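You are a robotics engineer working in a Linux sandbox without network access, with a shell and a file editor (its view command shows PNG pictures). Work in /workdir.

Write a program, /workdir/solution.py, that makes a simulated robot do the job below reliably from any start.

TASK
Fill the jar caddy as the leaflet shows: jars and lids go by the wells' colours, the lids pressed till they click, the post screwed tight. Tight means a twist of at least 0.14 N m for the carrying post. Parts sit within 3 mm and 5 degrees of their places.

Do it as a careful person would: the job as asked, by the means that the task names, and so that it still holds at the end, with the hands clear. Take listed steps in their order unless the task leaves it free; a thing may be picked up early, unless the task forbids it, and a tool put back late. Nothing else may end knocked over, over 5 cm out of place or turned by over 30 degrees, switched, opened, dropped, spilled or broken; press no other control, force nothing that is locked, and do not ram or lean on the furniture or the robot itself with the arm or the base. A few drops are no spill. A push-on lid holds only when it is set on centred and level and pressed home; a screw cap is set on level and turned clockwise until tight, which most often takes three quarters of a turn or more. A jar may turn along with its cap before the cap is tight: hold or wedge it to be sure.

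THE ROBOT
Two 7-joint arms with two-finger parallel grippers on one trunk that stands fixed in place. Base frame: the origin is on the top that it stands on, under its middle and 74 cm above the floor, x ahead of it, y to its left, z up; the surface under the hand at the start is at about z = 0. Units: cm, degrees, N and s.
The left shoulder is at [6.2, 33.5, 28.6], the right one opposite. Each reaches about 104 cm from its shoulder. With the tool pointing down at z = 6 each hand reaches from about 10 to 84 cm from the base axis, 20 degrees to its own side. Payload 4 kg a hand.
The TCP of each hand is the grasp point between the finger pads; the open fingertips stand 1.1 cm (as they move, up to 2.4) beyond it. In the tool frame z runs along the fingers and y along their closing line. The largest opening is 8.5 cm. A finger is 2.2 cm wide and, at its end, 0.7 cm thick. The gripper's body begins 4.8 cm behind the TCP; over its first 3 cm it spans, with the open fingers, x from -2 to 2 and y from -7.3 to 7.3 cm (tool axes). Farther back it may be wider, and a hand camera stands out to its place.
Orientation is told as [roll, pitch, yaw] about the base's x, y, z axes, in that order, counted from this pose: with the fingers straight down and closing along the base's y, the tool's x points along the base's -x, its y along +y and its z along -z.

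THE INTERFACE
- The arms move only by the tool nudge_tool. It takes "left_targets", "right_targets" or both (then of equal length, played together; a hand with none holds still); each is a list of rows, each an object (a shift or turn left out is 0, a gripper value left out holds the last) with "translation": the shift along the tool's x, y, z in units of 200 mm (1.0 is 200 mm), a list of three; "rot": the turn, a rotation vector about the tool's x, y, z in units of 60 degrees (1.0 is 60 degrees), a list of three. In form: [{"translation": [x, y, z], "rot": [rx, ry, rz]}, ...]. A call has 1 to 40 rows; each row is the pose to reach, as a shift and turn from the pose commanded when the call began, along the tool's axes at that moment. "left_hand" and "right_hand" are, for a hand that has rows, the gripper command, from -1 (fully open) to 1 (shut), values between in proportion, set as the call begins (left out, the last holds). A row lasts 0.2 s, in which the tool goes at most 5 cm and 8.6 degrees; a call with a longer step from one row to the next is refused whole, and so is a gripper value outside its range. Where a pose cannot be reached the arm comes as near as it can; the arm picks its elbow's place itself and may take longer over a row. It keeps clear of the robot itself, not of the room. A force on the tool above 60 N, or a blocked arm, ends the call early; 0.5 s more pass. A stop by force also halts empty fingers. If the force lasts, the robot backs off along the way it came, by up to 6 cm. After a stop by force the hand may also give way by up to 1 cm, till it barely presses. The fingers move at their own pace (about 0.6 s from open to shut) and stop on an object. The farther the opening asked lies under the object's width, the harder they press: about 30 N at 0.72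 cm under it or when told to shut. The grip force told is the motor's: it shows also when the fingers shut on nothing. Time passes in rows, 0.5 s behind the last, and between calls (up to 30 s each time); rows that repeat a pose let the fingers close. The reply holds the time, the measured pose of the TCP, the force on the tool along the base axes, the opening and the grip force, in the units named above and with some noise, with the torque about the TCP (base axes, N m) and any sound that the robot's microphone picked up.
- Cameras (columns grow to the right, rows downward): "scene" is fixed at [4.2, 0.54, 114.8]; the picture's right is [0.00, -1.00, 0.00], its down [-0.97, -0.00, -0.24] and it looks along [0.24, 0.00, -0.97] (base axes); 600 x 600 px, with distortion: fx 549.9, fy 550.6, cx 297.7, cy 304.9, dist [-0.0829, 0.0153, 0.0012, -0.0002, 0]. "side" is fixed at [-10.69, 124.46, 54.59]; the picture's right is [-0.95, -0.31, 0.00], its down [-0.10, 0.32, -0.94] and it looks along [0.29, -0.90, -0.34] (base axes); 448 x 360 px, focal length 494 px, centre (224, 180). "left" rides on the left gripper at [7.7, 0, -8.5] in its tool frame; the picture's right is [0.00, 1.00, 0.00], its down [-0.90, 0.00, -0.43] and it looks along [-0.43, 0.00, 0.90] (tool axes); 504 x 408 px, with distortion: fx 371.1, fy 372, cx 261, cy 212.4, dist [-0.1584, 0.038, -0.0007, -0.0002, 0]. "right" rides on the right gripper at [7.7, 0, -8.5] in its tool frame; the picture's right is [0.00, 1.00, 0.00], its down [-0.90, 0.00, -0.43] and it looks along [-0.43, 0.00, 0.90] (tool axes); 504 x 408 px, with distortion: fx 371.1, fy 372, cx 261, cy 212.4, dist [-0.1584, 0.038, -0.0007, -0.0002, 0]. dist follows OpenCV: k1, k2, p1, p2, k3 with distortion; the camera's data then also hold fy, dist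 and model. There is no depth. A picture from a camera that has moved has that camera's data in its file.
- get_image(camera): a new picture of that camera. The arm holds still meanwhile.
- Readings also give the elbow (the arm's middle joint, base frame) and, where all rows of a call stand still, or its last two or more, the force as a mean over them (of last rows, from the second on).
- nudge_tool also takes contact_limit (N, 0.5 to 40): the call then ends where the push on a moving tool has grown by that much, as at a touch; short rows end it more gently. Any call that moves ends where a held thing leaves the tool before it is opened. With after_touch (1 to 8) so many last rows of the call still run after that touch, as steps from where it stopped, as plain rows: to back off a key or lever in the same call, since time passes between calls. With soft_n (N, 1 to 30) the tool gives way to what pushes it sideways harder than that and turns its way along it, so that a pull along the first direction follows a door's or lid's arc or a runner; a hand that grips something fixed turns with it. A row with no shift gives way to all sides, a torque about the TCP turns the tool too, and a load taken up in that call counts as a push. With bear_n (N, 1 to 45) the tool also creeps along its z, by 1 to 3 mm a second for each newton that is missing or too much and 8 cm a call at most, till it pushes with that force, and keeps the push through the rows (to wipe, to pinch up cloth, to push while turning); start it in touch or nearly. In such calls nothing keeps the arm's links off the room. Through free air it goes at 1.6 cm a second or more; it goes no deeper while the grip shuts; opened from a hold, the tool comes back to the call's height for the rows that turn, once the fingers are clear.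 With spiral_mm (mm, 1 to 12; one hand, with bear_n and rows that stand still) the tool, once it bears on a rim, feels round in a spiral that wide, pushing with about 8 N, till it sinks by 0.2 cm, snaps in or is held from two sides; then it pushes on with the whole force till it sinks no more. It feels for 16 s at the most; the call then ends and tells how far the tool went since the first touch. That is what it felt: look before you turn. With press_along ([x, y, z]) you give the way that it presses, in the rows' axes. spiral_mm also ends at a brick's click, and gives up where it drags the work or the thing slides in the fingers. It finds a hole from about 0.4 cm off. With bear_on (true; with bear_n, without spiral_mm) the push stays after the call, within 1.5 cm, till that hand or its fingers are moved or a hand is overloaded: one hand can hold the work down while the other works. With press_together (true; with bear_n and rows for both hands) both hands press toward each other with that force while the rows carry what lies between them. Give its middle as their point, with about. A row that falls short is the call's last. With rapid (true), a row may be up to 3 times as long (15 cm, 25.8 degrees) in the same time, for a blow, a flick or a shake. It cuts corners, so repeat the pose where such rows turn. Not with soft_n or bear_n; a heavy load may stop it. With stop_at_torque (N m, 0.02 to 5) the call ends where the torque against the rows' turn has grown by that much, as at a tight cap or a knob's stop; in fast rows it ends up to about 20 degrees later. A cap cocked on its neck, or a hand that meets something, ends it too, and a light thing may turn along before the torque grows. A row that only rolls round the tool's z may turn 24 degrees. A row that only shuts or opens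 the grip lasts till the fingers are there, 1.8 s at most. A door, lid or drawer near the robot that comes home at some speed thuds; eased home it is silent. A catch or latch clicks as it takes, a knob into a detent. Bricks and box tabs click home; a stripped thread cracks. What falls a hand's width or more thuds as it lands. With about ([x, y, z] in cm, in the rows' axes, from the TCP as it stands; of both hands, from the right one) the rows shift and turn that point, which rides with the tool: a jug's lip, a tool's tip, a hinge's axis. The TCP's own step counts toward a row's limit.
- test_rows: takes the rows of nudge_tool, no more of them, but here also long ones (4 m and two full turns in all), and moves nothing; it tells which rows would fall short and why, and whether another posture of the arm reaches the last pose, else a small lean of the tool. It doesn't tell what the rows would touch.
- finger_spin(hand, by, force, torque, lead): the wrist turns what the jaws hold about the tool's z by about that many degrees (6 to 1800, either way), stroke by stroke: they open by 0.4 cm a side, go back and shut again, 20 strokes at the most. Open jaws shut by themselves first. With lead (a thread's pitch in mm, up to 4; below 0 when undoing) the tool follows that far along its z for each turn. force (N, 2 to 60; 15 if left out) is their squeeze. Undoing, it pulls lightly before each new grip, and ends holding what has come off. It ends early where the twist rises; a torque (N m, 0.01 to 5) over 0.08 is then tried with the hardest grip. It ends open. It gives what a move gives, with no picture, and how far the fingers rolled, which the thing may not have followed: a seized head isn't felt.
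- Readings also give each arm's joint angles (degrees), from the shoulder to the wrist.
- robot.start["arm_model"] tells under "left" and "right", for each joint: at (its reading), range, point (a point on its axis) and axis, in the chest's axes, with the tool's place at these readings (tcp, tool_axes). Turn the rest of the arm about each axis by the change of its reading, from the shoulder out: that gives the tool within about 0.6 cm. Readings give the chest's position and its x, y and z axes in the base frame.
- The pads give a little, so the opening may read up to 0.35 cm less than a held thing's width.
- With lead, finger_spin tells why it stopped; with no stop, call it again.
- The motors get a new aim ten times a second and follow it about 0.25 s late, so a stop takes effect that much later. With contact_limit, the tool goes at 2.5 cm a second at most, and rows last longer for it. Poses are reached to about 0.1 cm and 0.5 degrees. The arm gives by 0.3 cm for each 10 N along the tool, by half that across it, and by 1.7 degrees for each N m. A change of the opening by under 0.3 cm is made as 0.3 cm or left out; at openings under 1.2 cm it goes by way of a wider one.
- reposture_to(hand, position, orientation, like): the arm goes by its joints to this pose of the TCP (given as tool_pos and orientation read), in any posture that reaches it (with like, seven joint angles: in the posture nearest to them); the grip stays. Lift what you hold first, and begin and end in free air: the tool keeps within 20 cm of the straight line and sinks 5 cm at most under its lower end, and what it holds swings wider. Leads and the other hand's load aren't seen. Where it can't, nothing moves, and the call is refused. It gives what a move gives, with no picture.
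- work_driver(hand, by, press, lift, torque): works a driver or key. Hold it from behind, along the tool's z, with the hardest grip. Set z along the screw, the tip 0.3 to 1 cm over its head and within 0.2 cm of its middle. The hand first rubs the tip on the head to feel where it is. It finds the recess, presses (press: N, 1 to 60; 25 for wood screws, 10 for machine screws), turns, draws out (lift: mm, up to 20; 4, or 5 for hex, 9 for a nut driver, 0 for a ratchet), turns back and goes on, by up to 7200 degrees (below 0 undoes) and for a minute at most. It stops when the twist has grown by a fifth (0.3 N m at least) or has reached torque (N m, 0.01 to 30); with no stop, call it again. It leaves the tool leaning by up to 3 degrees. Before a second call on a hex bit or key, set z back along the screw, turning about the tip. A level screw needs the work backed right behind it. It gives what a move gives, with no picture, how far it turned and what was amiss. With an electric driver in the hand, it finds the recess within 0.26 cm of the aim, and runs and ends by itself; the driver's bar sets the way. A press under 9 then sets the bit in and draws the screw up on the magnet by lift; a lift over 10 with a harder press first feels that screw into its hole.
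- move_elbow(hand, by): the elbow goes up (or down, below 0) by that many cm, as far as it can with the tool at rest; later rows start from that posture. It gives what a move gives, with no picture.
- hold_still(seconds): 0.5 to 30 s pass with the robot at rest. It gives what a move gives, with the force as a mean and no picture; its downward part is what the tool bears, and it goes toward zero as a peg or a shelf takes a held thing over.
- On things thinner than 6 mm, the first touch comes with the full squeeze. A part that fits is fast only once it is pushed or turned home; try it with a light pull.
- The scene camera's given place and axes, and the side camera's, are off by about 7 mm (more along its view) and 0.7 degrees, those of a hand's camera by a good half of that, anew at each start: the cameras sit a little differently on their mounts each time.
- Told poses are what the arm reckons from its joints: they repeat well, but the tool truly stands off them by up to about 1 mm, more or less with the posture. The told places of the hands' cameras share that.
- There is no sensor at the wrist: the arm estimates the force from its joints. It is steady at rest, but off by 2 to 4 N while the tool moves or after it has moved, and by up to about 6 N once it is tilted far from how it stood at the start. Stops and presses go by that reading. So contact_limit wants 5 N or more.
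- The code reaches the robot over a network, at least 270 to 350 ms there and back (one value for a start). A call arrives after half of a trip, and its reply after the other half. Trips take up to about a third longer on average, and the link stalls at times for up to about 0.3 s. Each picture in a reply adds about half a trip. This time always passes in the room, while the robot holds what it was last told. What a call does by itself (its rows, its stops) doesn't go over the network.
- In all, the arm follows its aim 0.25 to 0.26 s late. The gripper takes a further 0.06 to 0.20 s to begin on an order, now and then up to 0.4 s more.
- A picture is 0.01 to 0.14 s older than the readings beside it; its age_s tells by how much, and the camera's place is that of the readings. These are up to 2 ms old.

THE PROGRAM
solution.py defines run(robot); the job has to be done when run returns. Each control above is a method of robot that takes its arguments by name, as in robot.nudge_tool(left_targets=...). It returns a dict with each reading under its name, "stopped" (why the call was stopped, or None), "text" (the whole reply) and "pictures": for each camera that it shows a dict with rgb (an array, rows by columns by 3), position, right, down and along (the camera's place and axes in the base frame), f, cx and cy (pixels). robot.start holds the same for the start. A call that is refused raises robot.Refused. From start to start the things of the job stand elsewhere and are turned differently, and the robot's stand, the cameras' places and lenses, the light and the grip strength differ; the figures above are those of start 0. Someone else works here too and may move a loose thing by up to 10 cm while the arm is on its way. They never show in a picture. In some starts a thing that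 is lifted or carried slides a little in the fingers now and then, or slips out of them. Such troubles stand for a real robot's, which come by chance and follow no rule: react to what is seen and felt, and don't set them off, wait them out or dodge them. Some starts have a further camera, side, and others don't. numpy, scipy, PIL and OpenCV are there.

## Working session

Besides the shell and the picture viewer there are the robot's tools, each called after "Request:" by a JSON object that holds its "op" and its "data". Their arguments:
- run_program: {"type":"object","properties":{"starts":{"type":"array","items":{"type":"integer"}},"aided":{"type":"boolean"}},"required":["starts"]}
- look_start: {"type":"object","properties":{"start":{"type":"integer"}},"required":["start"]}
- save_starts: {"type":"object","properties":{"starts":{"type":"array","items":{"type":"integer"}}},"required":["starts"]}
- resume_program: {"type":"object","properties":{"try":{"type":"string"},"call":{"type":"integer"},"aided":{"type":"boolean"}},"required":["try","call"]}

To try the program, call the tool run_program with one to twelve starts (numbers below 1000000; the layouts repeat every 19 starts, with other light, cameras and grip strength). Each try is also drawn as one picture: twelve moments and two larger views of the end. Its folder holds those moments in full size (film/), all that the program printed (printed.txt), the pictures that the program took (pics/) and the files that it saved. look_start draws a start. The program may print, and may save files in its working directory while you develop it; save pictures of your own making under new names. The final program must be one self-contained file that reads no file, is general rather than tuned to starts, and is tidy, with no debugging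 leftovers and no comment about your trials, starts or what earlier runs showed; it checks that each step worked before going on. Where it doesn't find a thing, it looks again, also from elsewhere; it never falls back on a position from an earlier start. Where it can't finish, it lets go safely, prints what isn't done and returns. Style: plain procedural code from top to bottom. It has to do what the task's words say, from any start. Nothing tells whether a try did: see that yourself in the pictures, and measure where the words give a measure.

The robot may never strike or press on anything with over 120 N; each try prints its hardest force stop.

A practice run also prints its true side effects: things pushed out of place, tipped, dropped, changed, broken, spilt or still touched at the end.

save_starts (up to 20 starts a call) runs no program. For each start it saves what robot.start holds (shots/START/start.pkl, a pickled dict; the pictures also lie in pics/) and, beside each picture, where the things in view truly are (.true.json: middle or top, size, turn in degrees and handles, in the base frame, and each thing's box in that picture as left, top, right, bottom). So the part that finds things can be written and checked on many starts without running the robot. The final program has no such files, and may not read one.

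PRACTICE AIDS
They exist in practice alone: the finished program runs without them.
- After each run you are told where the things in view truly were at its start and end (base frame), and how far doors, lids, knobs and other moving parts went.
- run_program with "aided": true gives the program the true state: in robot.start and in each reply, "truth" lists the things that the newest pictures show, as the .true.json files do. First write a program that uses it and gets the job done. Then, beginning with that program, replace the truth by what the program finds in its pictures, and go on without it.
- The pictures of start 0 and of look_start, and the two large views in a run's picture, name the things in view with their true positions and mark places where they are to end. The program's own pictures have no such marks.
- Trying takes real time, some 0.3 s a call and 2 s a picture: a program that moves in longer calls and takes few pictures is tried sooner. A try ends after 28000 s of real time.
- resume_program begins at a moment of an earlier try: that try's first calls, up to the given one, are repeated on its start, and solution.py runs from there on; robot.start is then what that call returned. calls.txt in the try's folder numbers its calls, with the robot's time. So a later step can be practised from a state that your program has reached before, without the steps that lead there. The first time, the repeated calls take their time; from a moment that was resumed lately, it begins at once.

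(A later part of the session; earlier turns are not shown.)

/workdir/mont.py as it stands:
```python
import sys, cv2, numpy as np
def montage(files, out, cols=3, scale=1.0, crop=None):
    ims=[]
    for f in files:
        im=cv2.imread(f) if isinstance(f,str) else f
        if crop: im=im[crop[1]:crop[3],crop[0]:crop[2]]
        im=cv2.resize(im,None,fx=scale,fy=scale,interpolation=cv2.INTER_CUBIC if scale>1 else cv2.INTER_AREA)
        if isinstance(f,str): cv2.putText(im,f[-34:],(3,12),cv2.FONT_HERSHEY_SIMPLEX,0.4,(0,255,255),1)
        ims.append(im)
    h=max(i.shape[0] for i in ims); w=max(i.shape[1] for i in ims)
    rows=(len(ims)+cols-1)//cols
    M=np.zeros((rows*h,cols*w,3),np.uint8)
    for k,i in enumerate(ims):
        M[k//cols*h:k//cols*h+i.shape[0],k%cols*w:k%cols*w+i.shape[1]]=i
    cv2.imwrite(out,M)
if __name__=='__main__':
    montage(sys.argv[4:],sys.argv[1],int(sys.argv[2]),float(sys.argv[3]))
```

View /workdir/v/m1.png

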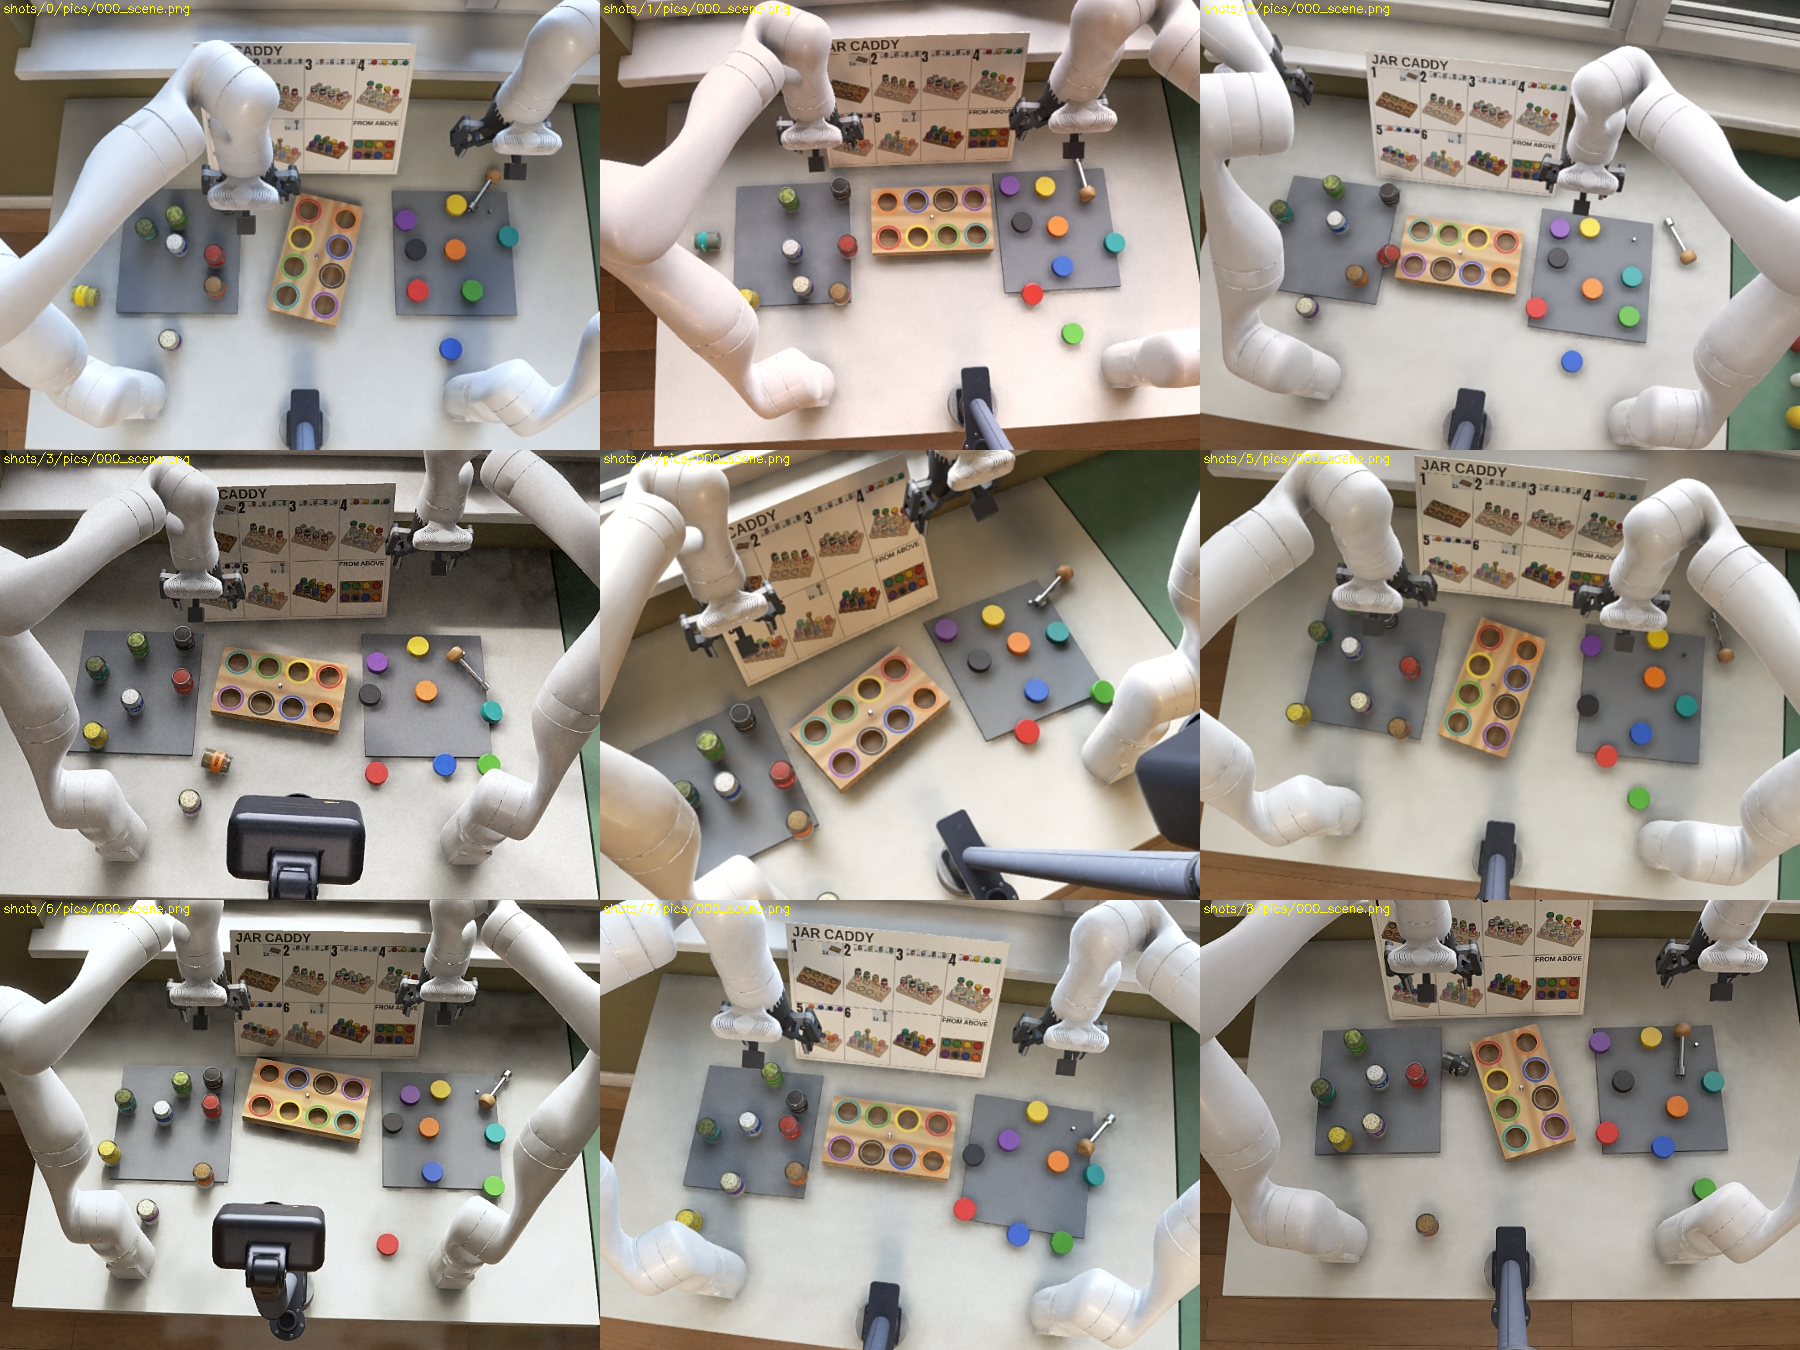

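View /workdir/v/m2.png

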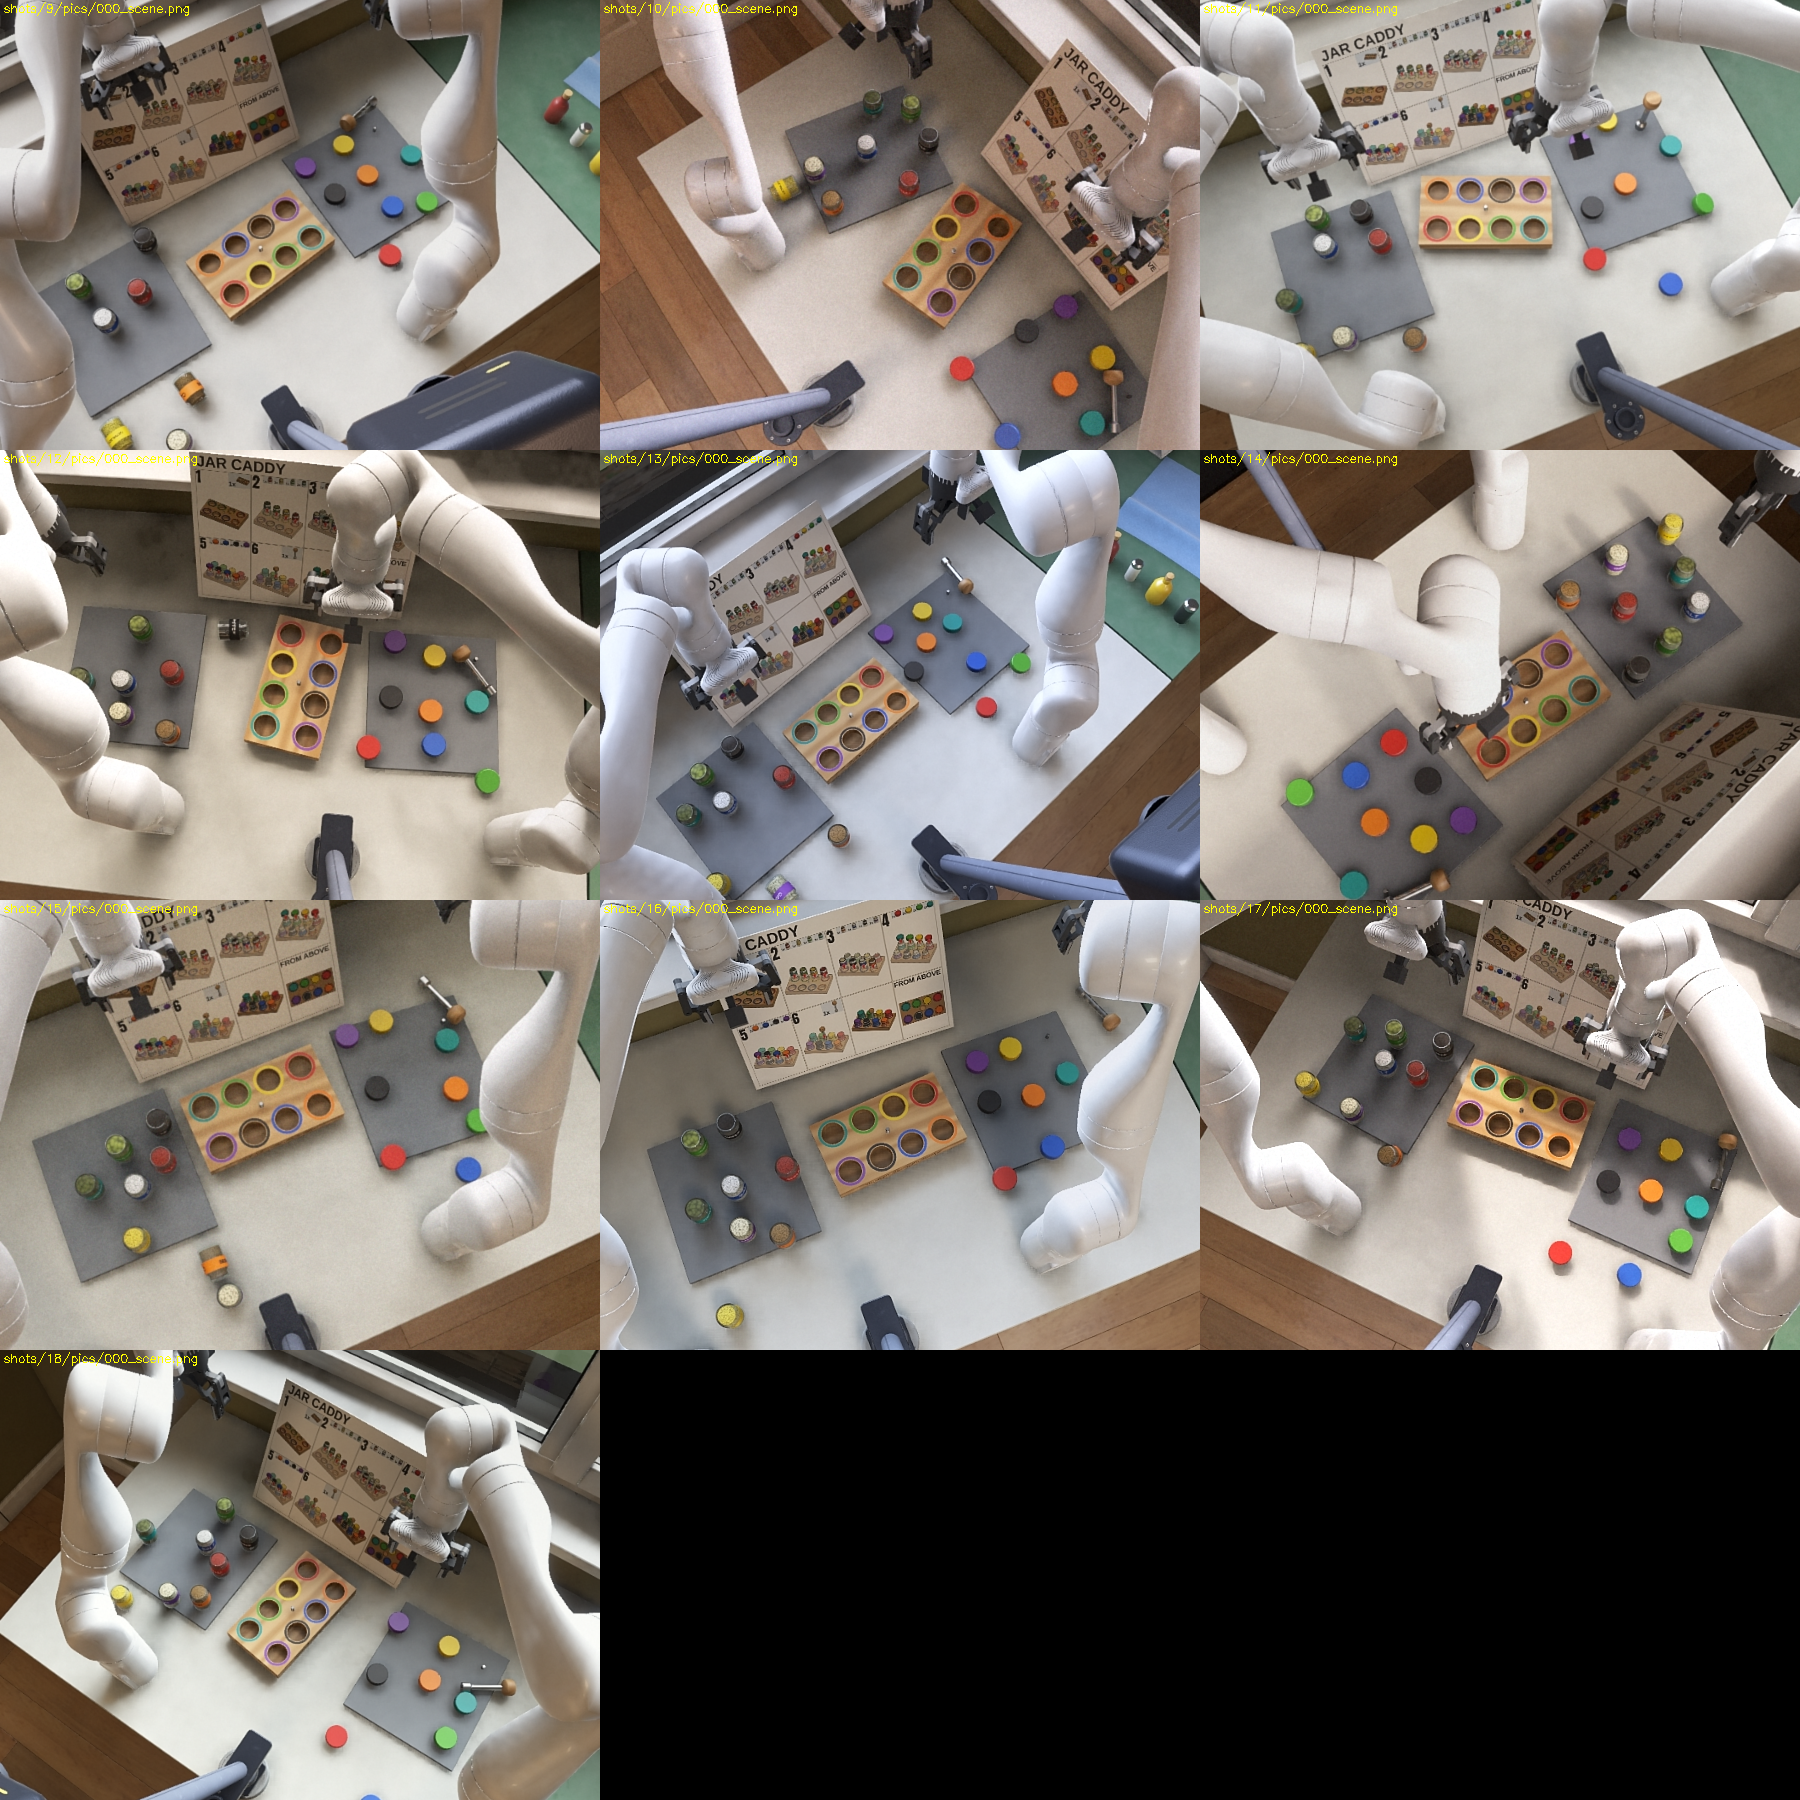

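```bash
cd /workdir; cat > xlib.py <<'E'
import numpy as np, cv2, pickle, time
from scipy.spatial.transform import Rotation as Rot
R0=np.diag([-1.,1.,-1.])
S={}
def ori(rpy): return Rot.from_euler('xyz',rpy,degrees=True).as_matrix()@R0
def rpy(R): return Rot.from_matrix(R@R0).as_euler('xyz',degrees=True)
def note(r):
    S['r']=r
    return r
def pose(h):
    r=S['r']; return np.array(r[h+'_tool_pos'],float), ori(r[h+'_orientation'])
def rows_to(h,p,R,step=4.5,turn=8.0):
    p0,Ra=pose(h)
    d=Ra.T@(np.array(p,float)-p0); w=Rot.from_matrix(Ra.T@R).as_rotvec(degrees=True)
    n=max(1,int(np.ceil(max(np.linalg.norm(d)/step,np.linalg.norm(w)/turn))))
    return [{'translation':list(d*k/n/20),'rot':list(w*k/n/60)} for k in range(1,n+1)]
def go(h,p,R,grip=None,step=4.5,turn=8.0,**kw):
    rows=rows_to(h,p,R,step,turn)
    a={h+'_targets':rows[:40]}
    if grip is not None: a[h+'_hand']=grip
    r=note(S['robot'].nudge_tool(**a,**kw))
    return r
def snap(c,name=None):
    r=note(S['robot'].get_image(camera=c))
    P=r['pictures'][c]
    if name: pickle.dump({k:v for k,v in r.items()},open(name+'.pkl','wb'))
    return P
def brief(r,h):
    print(r['time_s'],h,r[h+'_tool_pos'],r[h+'_orientation'],'F',r[h+'_contact_force'],'T',r[h+'_ft_torque'],'w',r[h+'_grip_width'],r[h+'_finger_force'],'J',r[h+'_joint angles'],'stop',r['stopped'],list(r.get('pictures',{})))
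E
cat xlib.py > solution.py; cat >> solution.py <<'E'
def run(robot):
    S['robot']=robot; note(robot.start)
    r=go('left',[36,8,28],ori([0,-25,0])); print(r['text']); print(r.keys()); brief(r,'left')
    snap('left','a0')
    r=go('left',[47,8,20],ori([0,-25,0])); brief(r,'left')
    snap('left','a1')
    r=go('left',[47,-6,20],ori([0,-25,0])); brief(r,'left')
    snap('left','a2')
    r=go('left',[38,-2,18],ori([0,25,0])); brief(r,'left')
    snap('left','a3')
    r=go('left',[35,-2,10],ori([0,0,0])); brief(r,'left')
    snap('left','a4')
    r=go('left',[35,25,14],ori([0,0,0])); brief(r,'left')
    snap('left','a5')
    r=go('left',[27,46,12],ori([0,0,0])); brief(r,'left')
    snap('left','a6')
    r=go('right',[48,-39,8],ori([0,0,0])); brief(r,'right')
    snap('right','a7')
    r=go('right',[35,-30,12],ori([0,0,0])); brief(r,'right')
    snap('right','a8')
    snap('scene','a9')
E
```

```text
(no output)
```

Request:
{"op": "run_program", "data": {"starts": [0], "aided": true}}

```text
start 0: the program crashed; ended at 2 s after 2 calls; force stops 0; side effects: none; picture: runs/002_start0/film.png
truly, at the start (base frame, cm): jar caddy middle [34.9, -2.3, 2.3], turned -14.0 degrees; caper jar middle [40.4, 33.8, 3.8], turned 103.0 degrees; pistachio jar middle [43.2, 27.6, 3.8], turned -102.0 degrees; lemon zest jar middle [26.2, 46.5, 2.1], turned -8.0 degrees; chilli jar middle [34.7, 19.0, 3.8], turned -171.0 degrees; garlic jar middle [17.0, 27.5, 3.0], turned 83.0 degrees; pepper jar middle [46.2, 16.8, 3.8], turned -90.0 degrees; salt jar middle [37.0, 27.2, 3.8], turned -90.0 degrees; cumin jar middle [28.0, 18.7, 3.8], turned -90.0 degrees; teal lid middle [40.1, -44.1, 1.6], turned -22.0 degrees; green lid middle [28.0, -35.3, 1.6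], turned -71.0 degrees; yellow lid middle [47.3, -33.0, 1.6], turned -115.0 degrees; red lid middle [28.0, -23.7, 1.6], turned 90.0 degrees; purple lid middle [43.6, -21.7, 1.6], turned 108.0 degrees; black lid middle [37.0, -23.7, 1.6], turned 90.0 degrees; blue lid middle [15.9, -30.3, 0.8], turned -5.0 degrees
truly, at the end (base frame, cm): jar caddy middle [34.9, -2.3, 2.3], turned -14.0 degrees; caper jar middle [40.4, 33.8, 3.8], turned 103.0 degrees; pistachio jar middle [43.2, 27.6, 3.8], turned -102.0 degrees; lemon zest jar middle [26.2, 46.5, 2.1], turned -8.0 degrees; chilli jar middle [34.7, 19.0, 3.8], turned -171.0 degrees; garlic jar middle [17.0, 27.5, 3.0], turned 83.0 degrees; pepper jar middle [46.2, 16.8, 3.8], turned -90.0 degrees; salt jar middle [37.0, 27.2, 3.8], turned -90.0 degrees; cumin jar middle [28.0, 18.7, 3.8], turned -90.0 degrees; teal lid middle [40.1, -44.1, 1.6], turned -22.0 degrees; green lid middle [28.0, -35.3, 1.6], turned -71.0 degrees; yellow lid middle [47.3, -33.0, 1.6], turned -115.0 degrees; red lid middle [28.0, -23.7, 1.6], turned 90.0 degrees; purple lid middle [43.6, -21.7, 1.6], turned 108.0 degrees; black lid middle [37.0, -23.7, 1.6], turned 90.0 degrees; blue lid middle [15.9, -30.3, 0.8], turned -5.0 degrees
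time_s: 1.5
left_tool_pos: [35.97, 7.93, 28.02]
left_orientation: [0.2, -24.9, -0.1]
left_contact_force: [-1.5, 2.5, 1.6]
left_ft_torque: [-0.34, 0.05, -0.09]
left_grip_width: 8.51
left_finger_force: 0.0
left_joint angles: [36.1, 4.2, -21.0, 113.5, 28.7, 52.1, 107.4]
left_elbow: [8.61, 31.79, 70.6]
right_tool_pos: [45.44, -29.85, 32.32]
right_orientation: [0.0, 0.0, 0.0]
right_contact_force: [0.0, 0.3, 0.4]
right_ft_torque: [-0.05, 0.0, -0.03]
right_grip_width: 8.51
right_finger_force: 0.1
right_joint angles: [-45.3, 34.7, -85.4, 88.2, 34.6, 88.8, 140.1]
right_elbow: [21.7, -50.49, 63.5]
left joints allow a turn about the tool's z of: [70.0, -280.0]
chest position: [0.01, -0.0, 28.58]
chest axes: [[1.0, 0.0, 0.0], [0.0, 1.0, 0.0], [0.0, 0.0, 1.0]]
dict_keys(['stopped', 'text', 'time_s', 'left_tool_pos', 'left_orientation', 'left_contact_force', 'left_ft_torque', 'left_grip_width', 'left_finger_force', 'left_joint angles', 'left_elbow', 'right_tool_pos', 'right_orientation', 'right_contact_force', 'right_ft_torque', 'right_grip_width', 'right_finger_force', 'right_joint angles', 'right_elbow', "left joints allow a turn about the tool's z of", 'chest position', 'chest axes', 'truth', 'pictures'])
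1.5 left [35.97, 7.93, 28.02] [0.2, -24.9, -0.1] F [-1.5, 2.5, 1.6] T [-0.34, 0.05, -0.09] w 8.51 0.0 J [36.1, 4.2, -21.0, 113.5, 28.7, 52.1, 107.4] stop None []
Traceback (most recent call last):
  File "solution.py", line 34, in run
    r=go('left',[47,8,20],ori([0,-25,0])); brief(r,'left')
  File "solution.py", line 18, in go
    rows=rows_to(h,p,R,step,turn)
  File "solution.py", line 13, in rows_to
    p0,Ra=pose(h)
          ~~~~^^^
  File "solution.py", line 11, in pose
    r=S['r']; return np.array(r[h+'_tool_pos'],float), ori(r[h+'_orientation'])
                              ~^^^^^^^^^^^^^^^
KeyError: 'left_tool_pos'
```

```bash
cd /workdir; python3 - <<'E'
s=open('xlib.py').read()
s=s.replace("r=note(S['robot'].get_image(camera=c))","r=S['robot'].get_image(camera=c)")
s=s.replace("pickle.dump({k:v for k,v in r.items()},","pickle.dump({**S['r'],**r},")
old=open('xlib.py').read()
sol=open('solution.py').read().replace(old,s)
open('xlib.py','w').write(s); open('solution.py','w').write(sol+"    print(robot.get_image(camera='left')['text'])\n")
E
```

```text
(no output)
```

Request:
{"op": "run_program", "data": {"starts": [0], "aided": true}}

```text
start 0: the program ran to its end; ended at 24 s after 20 calls; force stops 0; side effects: none; picture: runs/003_start0/film.png
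truly, at the start (base frame, cm): jar caddy middle [34.9, -2.3, 2.3], turned -14.0 degrees; caper jar middle [40.4, 33.8, 3.8], turned 103.0 degrees; pistachio jar middle [43.2, 27.6, 3.8], turned -102.0 degrees; lemon zest jar middle [26.2, 46.5, 2.1], turned -8.0 degrees; chilli jar middle [34.7, 19.0, 3.8], turned -171.0 degrees; garlic jar middle [17.0, 27.5, 3.0], turned 83.0 degrees; pepper jar middle [46.2, 16.8, 3.8], turned -90.0 degrees; salt jar middle [37.0, 27.2, 3.8], turned -90.0 degrees; cumin jar middle [28.0, 18.7, 3.8], turned -90.0 degrees; teal lid middle [40.1, -44.1, 1.6], turned -22.0 degrees; green lid middle [28.0, -35.3, 1.6], turned -71.0 degrees; yellow lid middle [47.3, -33.0, 1.6], turned -115.0 degrees; red lid middle [28.0, -23.7, 1.6], turned 90.0 degrees; purple lid middle [43.6, -21.7, 1.6], turned 108.0 degrees; black lid middle [37.0, -23.7, 1.6], turned 90.0 degrees; blue lid middle [15.9, -30.3, 0.8], turned -5.0 degrees
truly, at the end (base frame, cm): jar caddy middle [34.9, -2.3, 2.3], turned -14.0 degrees; caper jar middle [40.4, 33.8, 3.8], turned 103.0 degrees; pistachio jar middle [43.2, 27.6, 3.8], turned -102.0 degrees; lemon zest jar middle [26.2, 46.5, 2.1], turned -8.0 degrees; chilli jar middle [34.7, 19.0, 3.8], turned -171.0 degrees; garlic jar middle [17.0, 27.5, 3.0], turned 83.0 degrees; pepper jar middle [46.2, 16.8, 3.8], turned -90.0 degrees; salt jar middle [37.0, 27.2, 3.8], turned -90.0 degrees; cumin jar middle [28.0, 18.7, 3.8], turned -90.0 degrees; teal lid middle [40.1, -44.1, 1.6], turned -22.0 degrees; green lid middle [28.0, -35.3, 1.6], turned -71.0 degrees; yellow lid middle [47.3, -33.0, 1.6], turned -115.0 degrees; red lid middle [28.0, -23.7, 1.6], turned 90.0 degrees; purple lid middle [43.6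, -21.7, 1.6], turned 108.0 degrees; black lid middle [37.0, -23.7, 1.6], turned 90.0 degrees; blue lid middle [15.9, -30.3, 0.8], turned -5.0 degrees
ft_finger_force: 0.0
left_joint angles: [36.1, 4.2, -21.0, 113.5, 28.7, 52.1, 107.4]
left_elbow: [8.61, 31.79, 70.6]
right_tool_pos: [45.44, -29.85, 32.32]
right_orientation: [0.0, 0.0, 0.0]
right_contact_force: [0.0, 0.3, 0.4]
right_ft_torque: [-0.05, 0.0, -0.03]
right_grip_width: 8.51
right_finger_force: 0.1
right_joint angles: [-45.3, 34.7, -85.4, 88.2, 34.6, 88.8, 140.1]
right_elbow: [21.7, -50.49, 63.5]
left joints allow a turn about the tool's z of: [70.0, -280.0]
chest position: [0.01, -0.0, 28.58]
chest axes: [[1.0, 0.0, 0.0], [0.0, 1.0, 0.0], [0.0, 0.0, 1.0]]
dict_keys(['stopped', 'text', 'time_s', 'left_tool_pos', 'left_orientation', 'left_contact_force', 'left_ft_torque', 'left_grip_width', 'left_finger_force', 'left_joint angles', 'left_elbow', 'right_tool_pos', 'right_orientation', 'right_contact_force', 'right_ft_torque', 'right_grip_width', 'right_finger_force', 'right_joint angles', 'right_elbow', "left joints allow a turn about the tool's z of", 'chest position', 'chest axes', 'truth', 'pictures'])
1.5 left [35.97, 7.93, 28.02] [0.2, -24.9, -0.1] F [-1.5, 2.5, 1.6] T [-0.34, 0.05, -0.09] w 8.51 0.0 J [36.1, 4.2, -21.0, 113.5, 28.7, 52.1, 107.4] stop None []
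3.6 left [47.1, 8.06, 19.98] [0.0, -25.1, 0.1] F [-0.2, 2.1, 0.5] T [-0.27, -0.02, 0.07] w 8.51 0.0 J [31.9, 19.5, -12.5, 111.3, 37.0, 36.4, 109.2] stop None []
6.3 left [46.94, -6.01, 20.09] [-0.1, -25.2, 0.1] F [-1.4, 1.9, 0.6] T [-0.18, -0.17, -0.09] w 8.51 0.0 J [45.3, 31.4, -14.1, 91.5, 38.1, 49.6, 100.3] stop None []
9.7 left [37.95, -2.0, 17.94] [-0.1, 25.1, -0.1] F [1.2, 3.7, 1.7] T [-0.43, -0.24, 0.33] w 8.51 0.0 J [22.6, 46.6, -30.2, 71.7, 3.2, 83.5, 131.6] stop None []
11.8 left [35.03, -2.01, 10.03] [0.0, 0.0, 0.1] F [0.8, 1.2, 1.5] T [-0.21, 0.19, 0.17] w 8.51 0.0 J [35.3, 36.4, -22.4, 101.0, 18.2, 46.2, 113.4] stop None []
14.5 left [35.03, 25.01, 14.03] [-0.1, 0.0, 0.1] F [0.9, 3.4, 0.6] T [-0.37, -0.14, 0.07] w 8.51 0.1 J [-6.2, 16.2, -25.8, 126.1, 10.9, 39.7, 152.8] stop None []
17.3 left [27.2, 45.99, 12.07] [-0.2, -0.1, -0.1] F [-1.7, 1.5, 2.3] T [-0.08, -0.17, 0.15] w 8.51 0.0 J [-80.0, 22.2, -60.0, 135.5, 32.2, 37.4, 175.4] stop None []
19.9 right [47.98, -39.04, 8.01] [0.1, 0.0, 0.0] F [0.9, 0.6, 1.2] T [-0.06, 0.17, -0.11] w 8.51 0.1 J [-47.7, 54.6, -67.0, 107.3, 58.5, 61.6, 136.0] stop None []
22.1 right [34.98, -29.99, 11.98] [-0.1, -0.2, 0.1] F [-0.1, -0.8, 0.9] T [0.26, 0.0, -0.02] w 8.51 0.0 J [-46.4, 40.1, -76.9, 128.7, 51.4, 53.7, 116.9] stop None []
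taken
```

```bash
cd /workdir; ls -R runs/003_start0; cat runs/003_start0/calls.txt | cut -c1-200; python3 mont.py v/m.png 2 1.7 runs/003_start0/pics/*0[0-9][0-9]_left.png; ls runs/003_start0/pics
```

```text
runs/003_start0:
a0.pkl
a1.pkl
a2.pkl
a3.pkl
a4.pkl
a5.pkl
a6.pkl
a7.pkl
a8.pkl
a9.pkl
calls.txt
film
film.png
pics
printed.txt
solution.py

runs/003_start0/film:
00_0s.png
01_6s.png
02_6s.png
03_12s.png
04_12s.png
05_17s.png
06_17s.png
07_22s.png
08_22s.png
09_23s.png
10_23s.png
11_24s.png

runs/003_start0/pics:
000_left.json
000_left.png
000_right.json
000_right.png
000_scene.json
000_scene.png
000_side.json
000_side.png
002_left.json
002_left.png
004_left.json
004_left.png
007_left.json
007_left.png
009_left.json
009_left.png
012_left.json
012_left.png
014_left.json
014_left.png
017_left.json
017_left.png
019_right.json
019_right.png
021_right.json
021_right.png
023_scene.json
023_scene.png
024_left.json
024_left.png
1 1.5 s nudge_tool
2 1.8 s get_image
3 3.6 s nudge_tool
4 3.9 s get_image
5 6.3 s nudge_tool
6 6.6 s get_image
7 9.7 s nudge_tool
8 10.0 s get_image
9 11.8 s nudge_tool
10 12.0 s get_image
11 14.5 s nudge_tool
12 14.8 s get_image
13 17.3 s nudge_tool
14 17.6 s get_image
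15 19.9 s nudge_tool
16 20.2 s get_image
17 22.1 s nudge_tool
18 22.4 s get_image
19 22.8 s get_image
20 23.3 s get_image
000_left.json
000_left.png
000_right.json
000_right.png
000_scene.json
000_scene.png
000_side.json
000_side.png
002_left.json
002_left.png
004_left.json
004_left.png
007_left.json
007_left.png
009_left.json
009_left.png
012_left.json
012_left.png
014_left.json
014_left.png
017_left.json
017_left.png
019_right.json
019_right.png
021_right.json
021_right.png
023_scene.json
023_scene.png
024_left.json
024_left.png
```

```bash
cd /workdir; P=runs/003_start0/pics; python3 mont.py v/m.png 2 1.9 $P/004_left.png $P/007_left.png $P/009_left.png $P/012_left.png; python3 mont.py v/m2.png 2 1.9 $P/014_left.png $P/017_left.png $P/019_right.png $P/021_right.png
```

```text
(no output)
```

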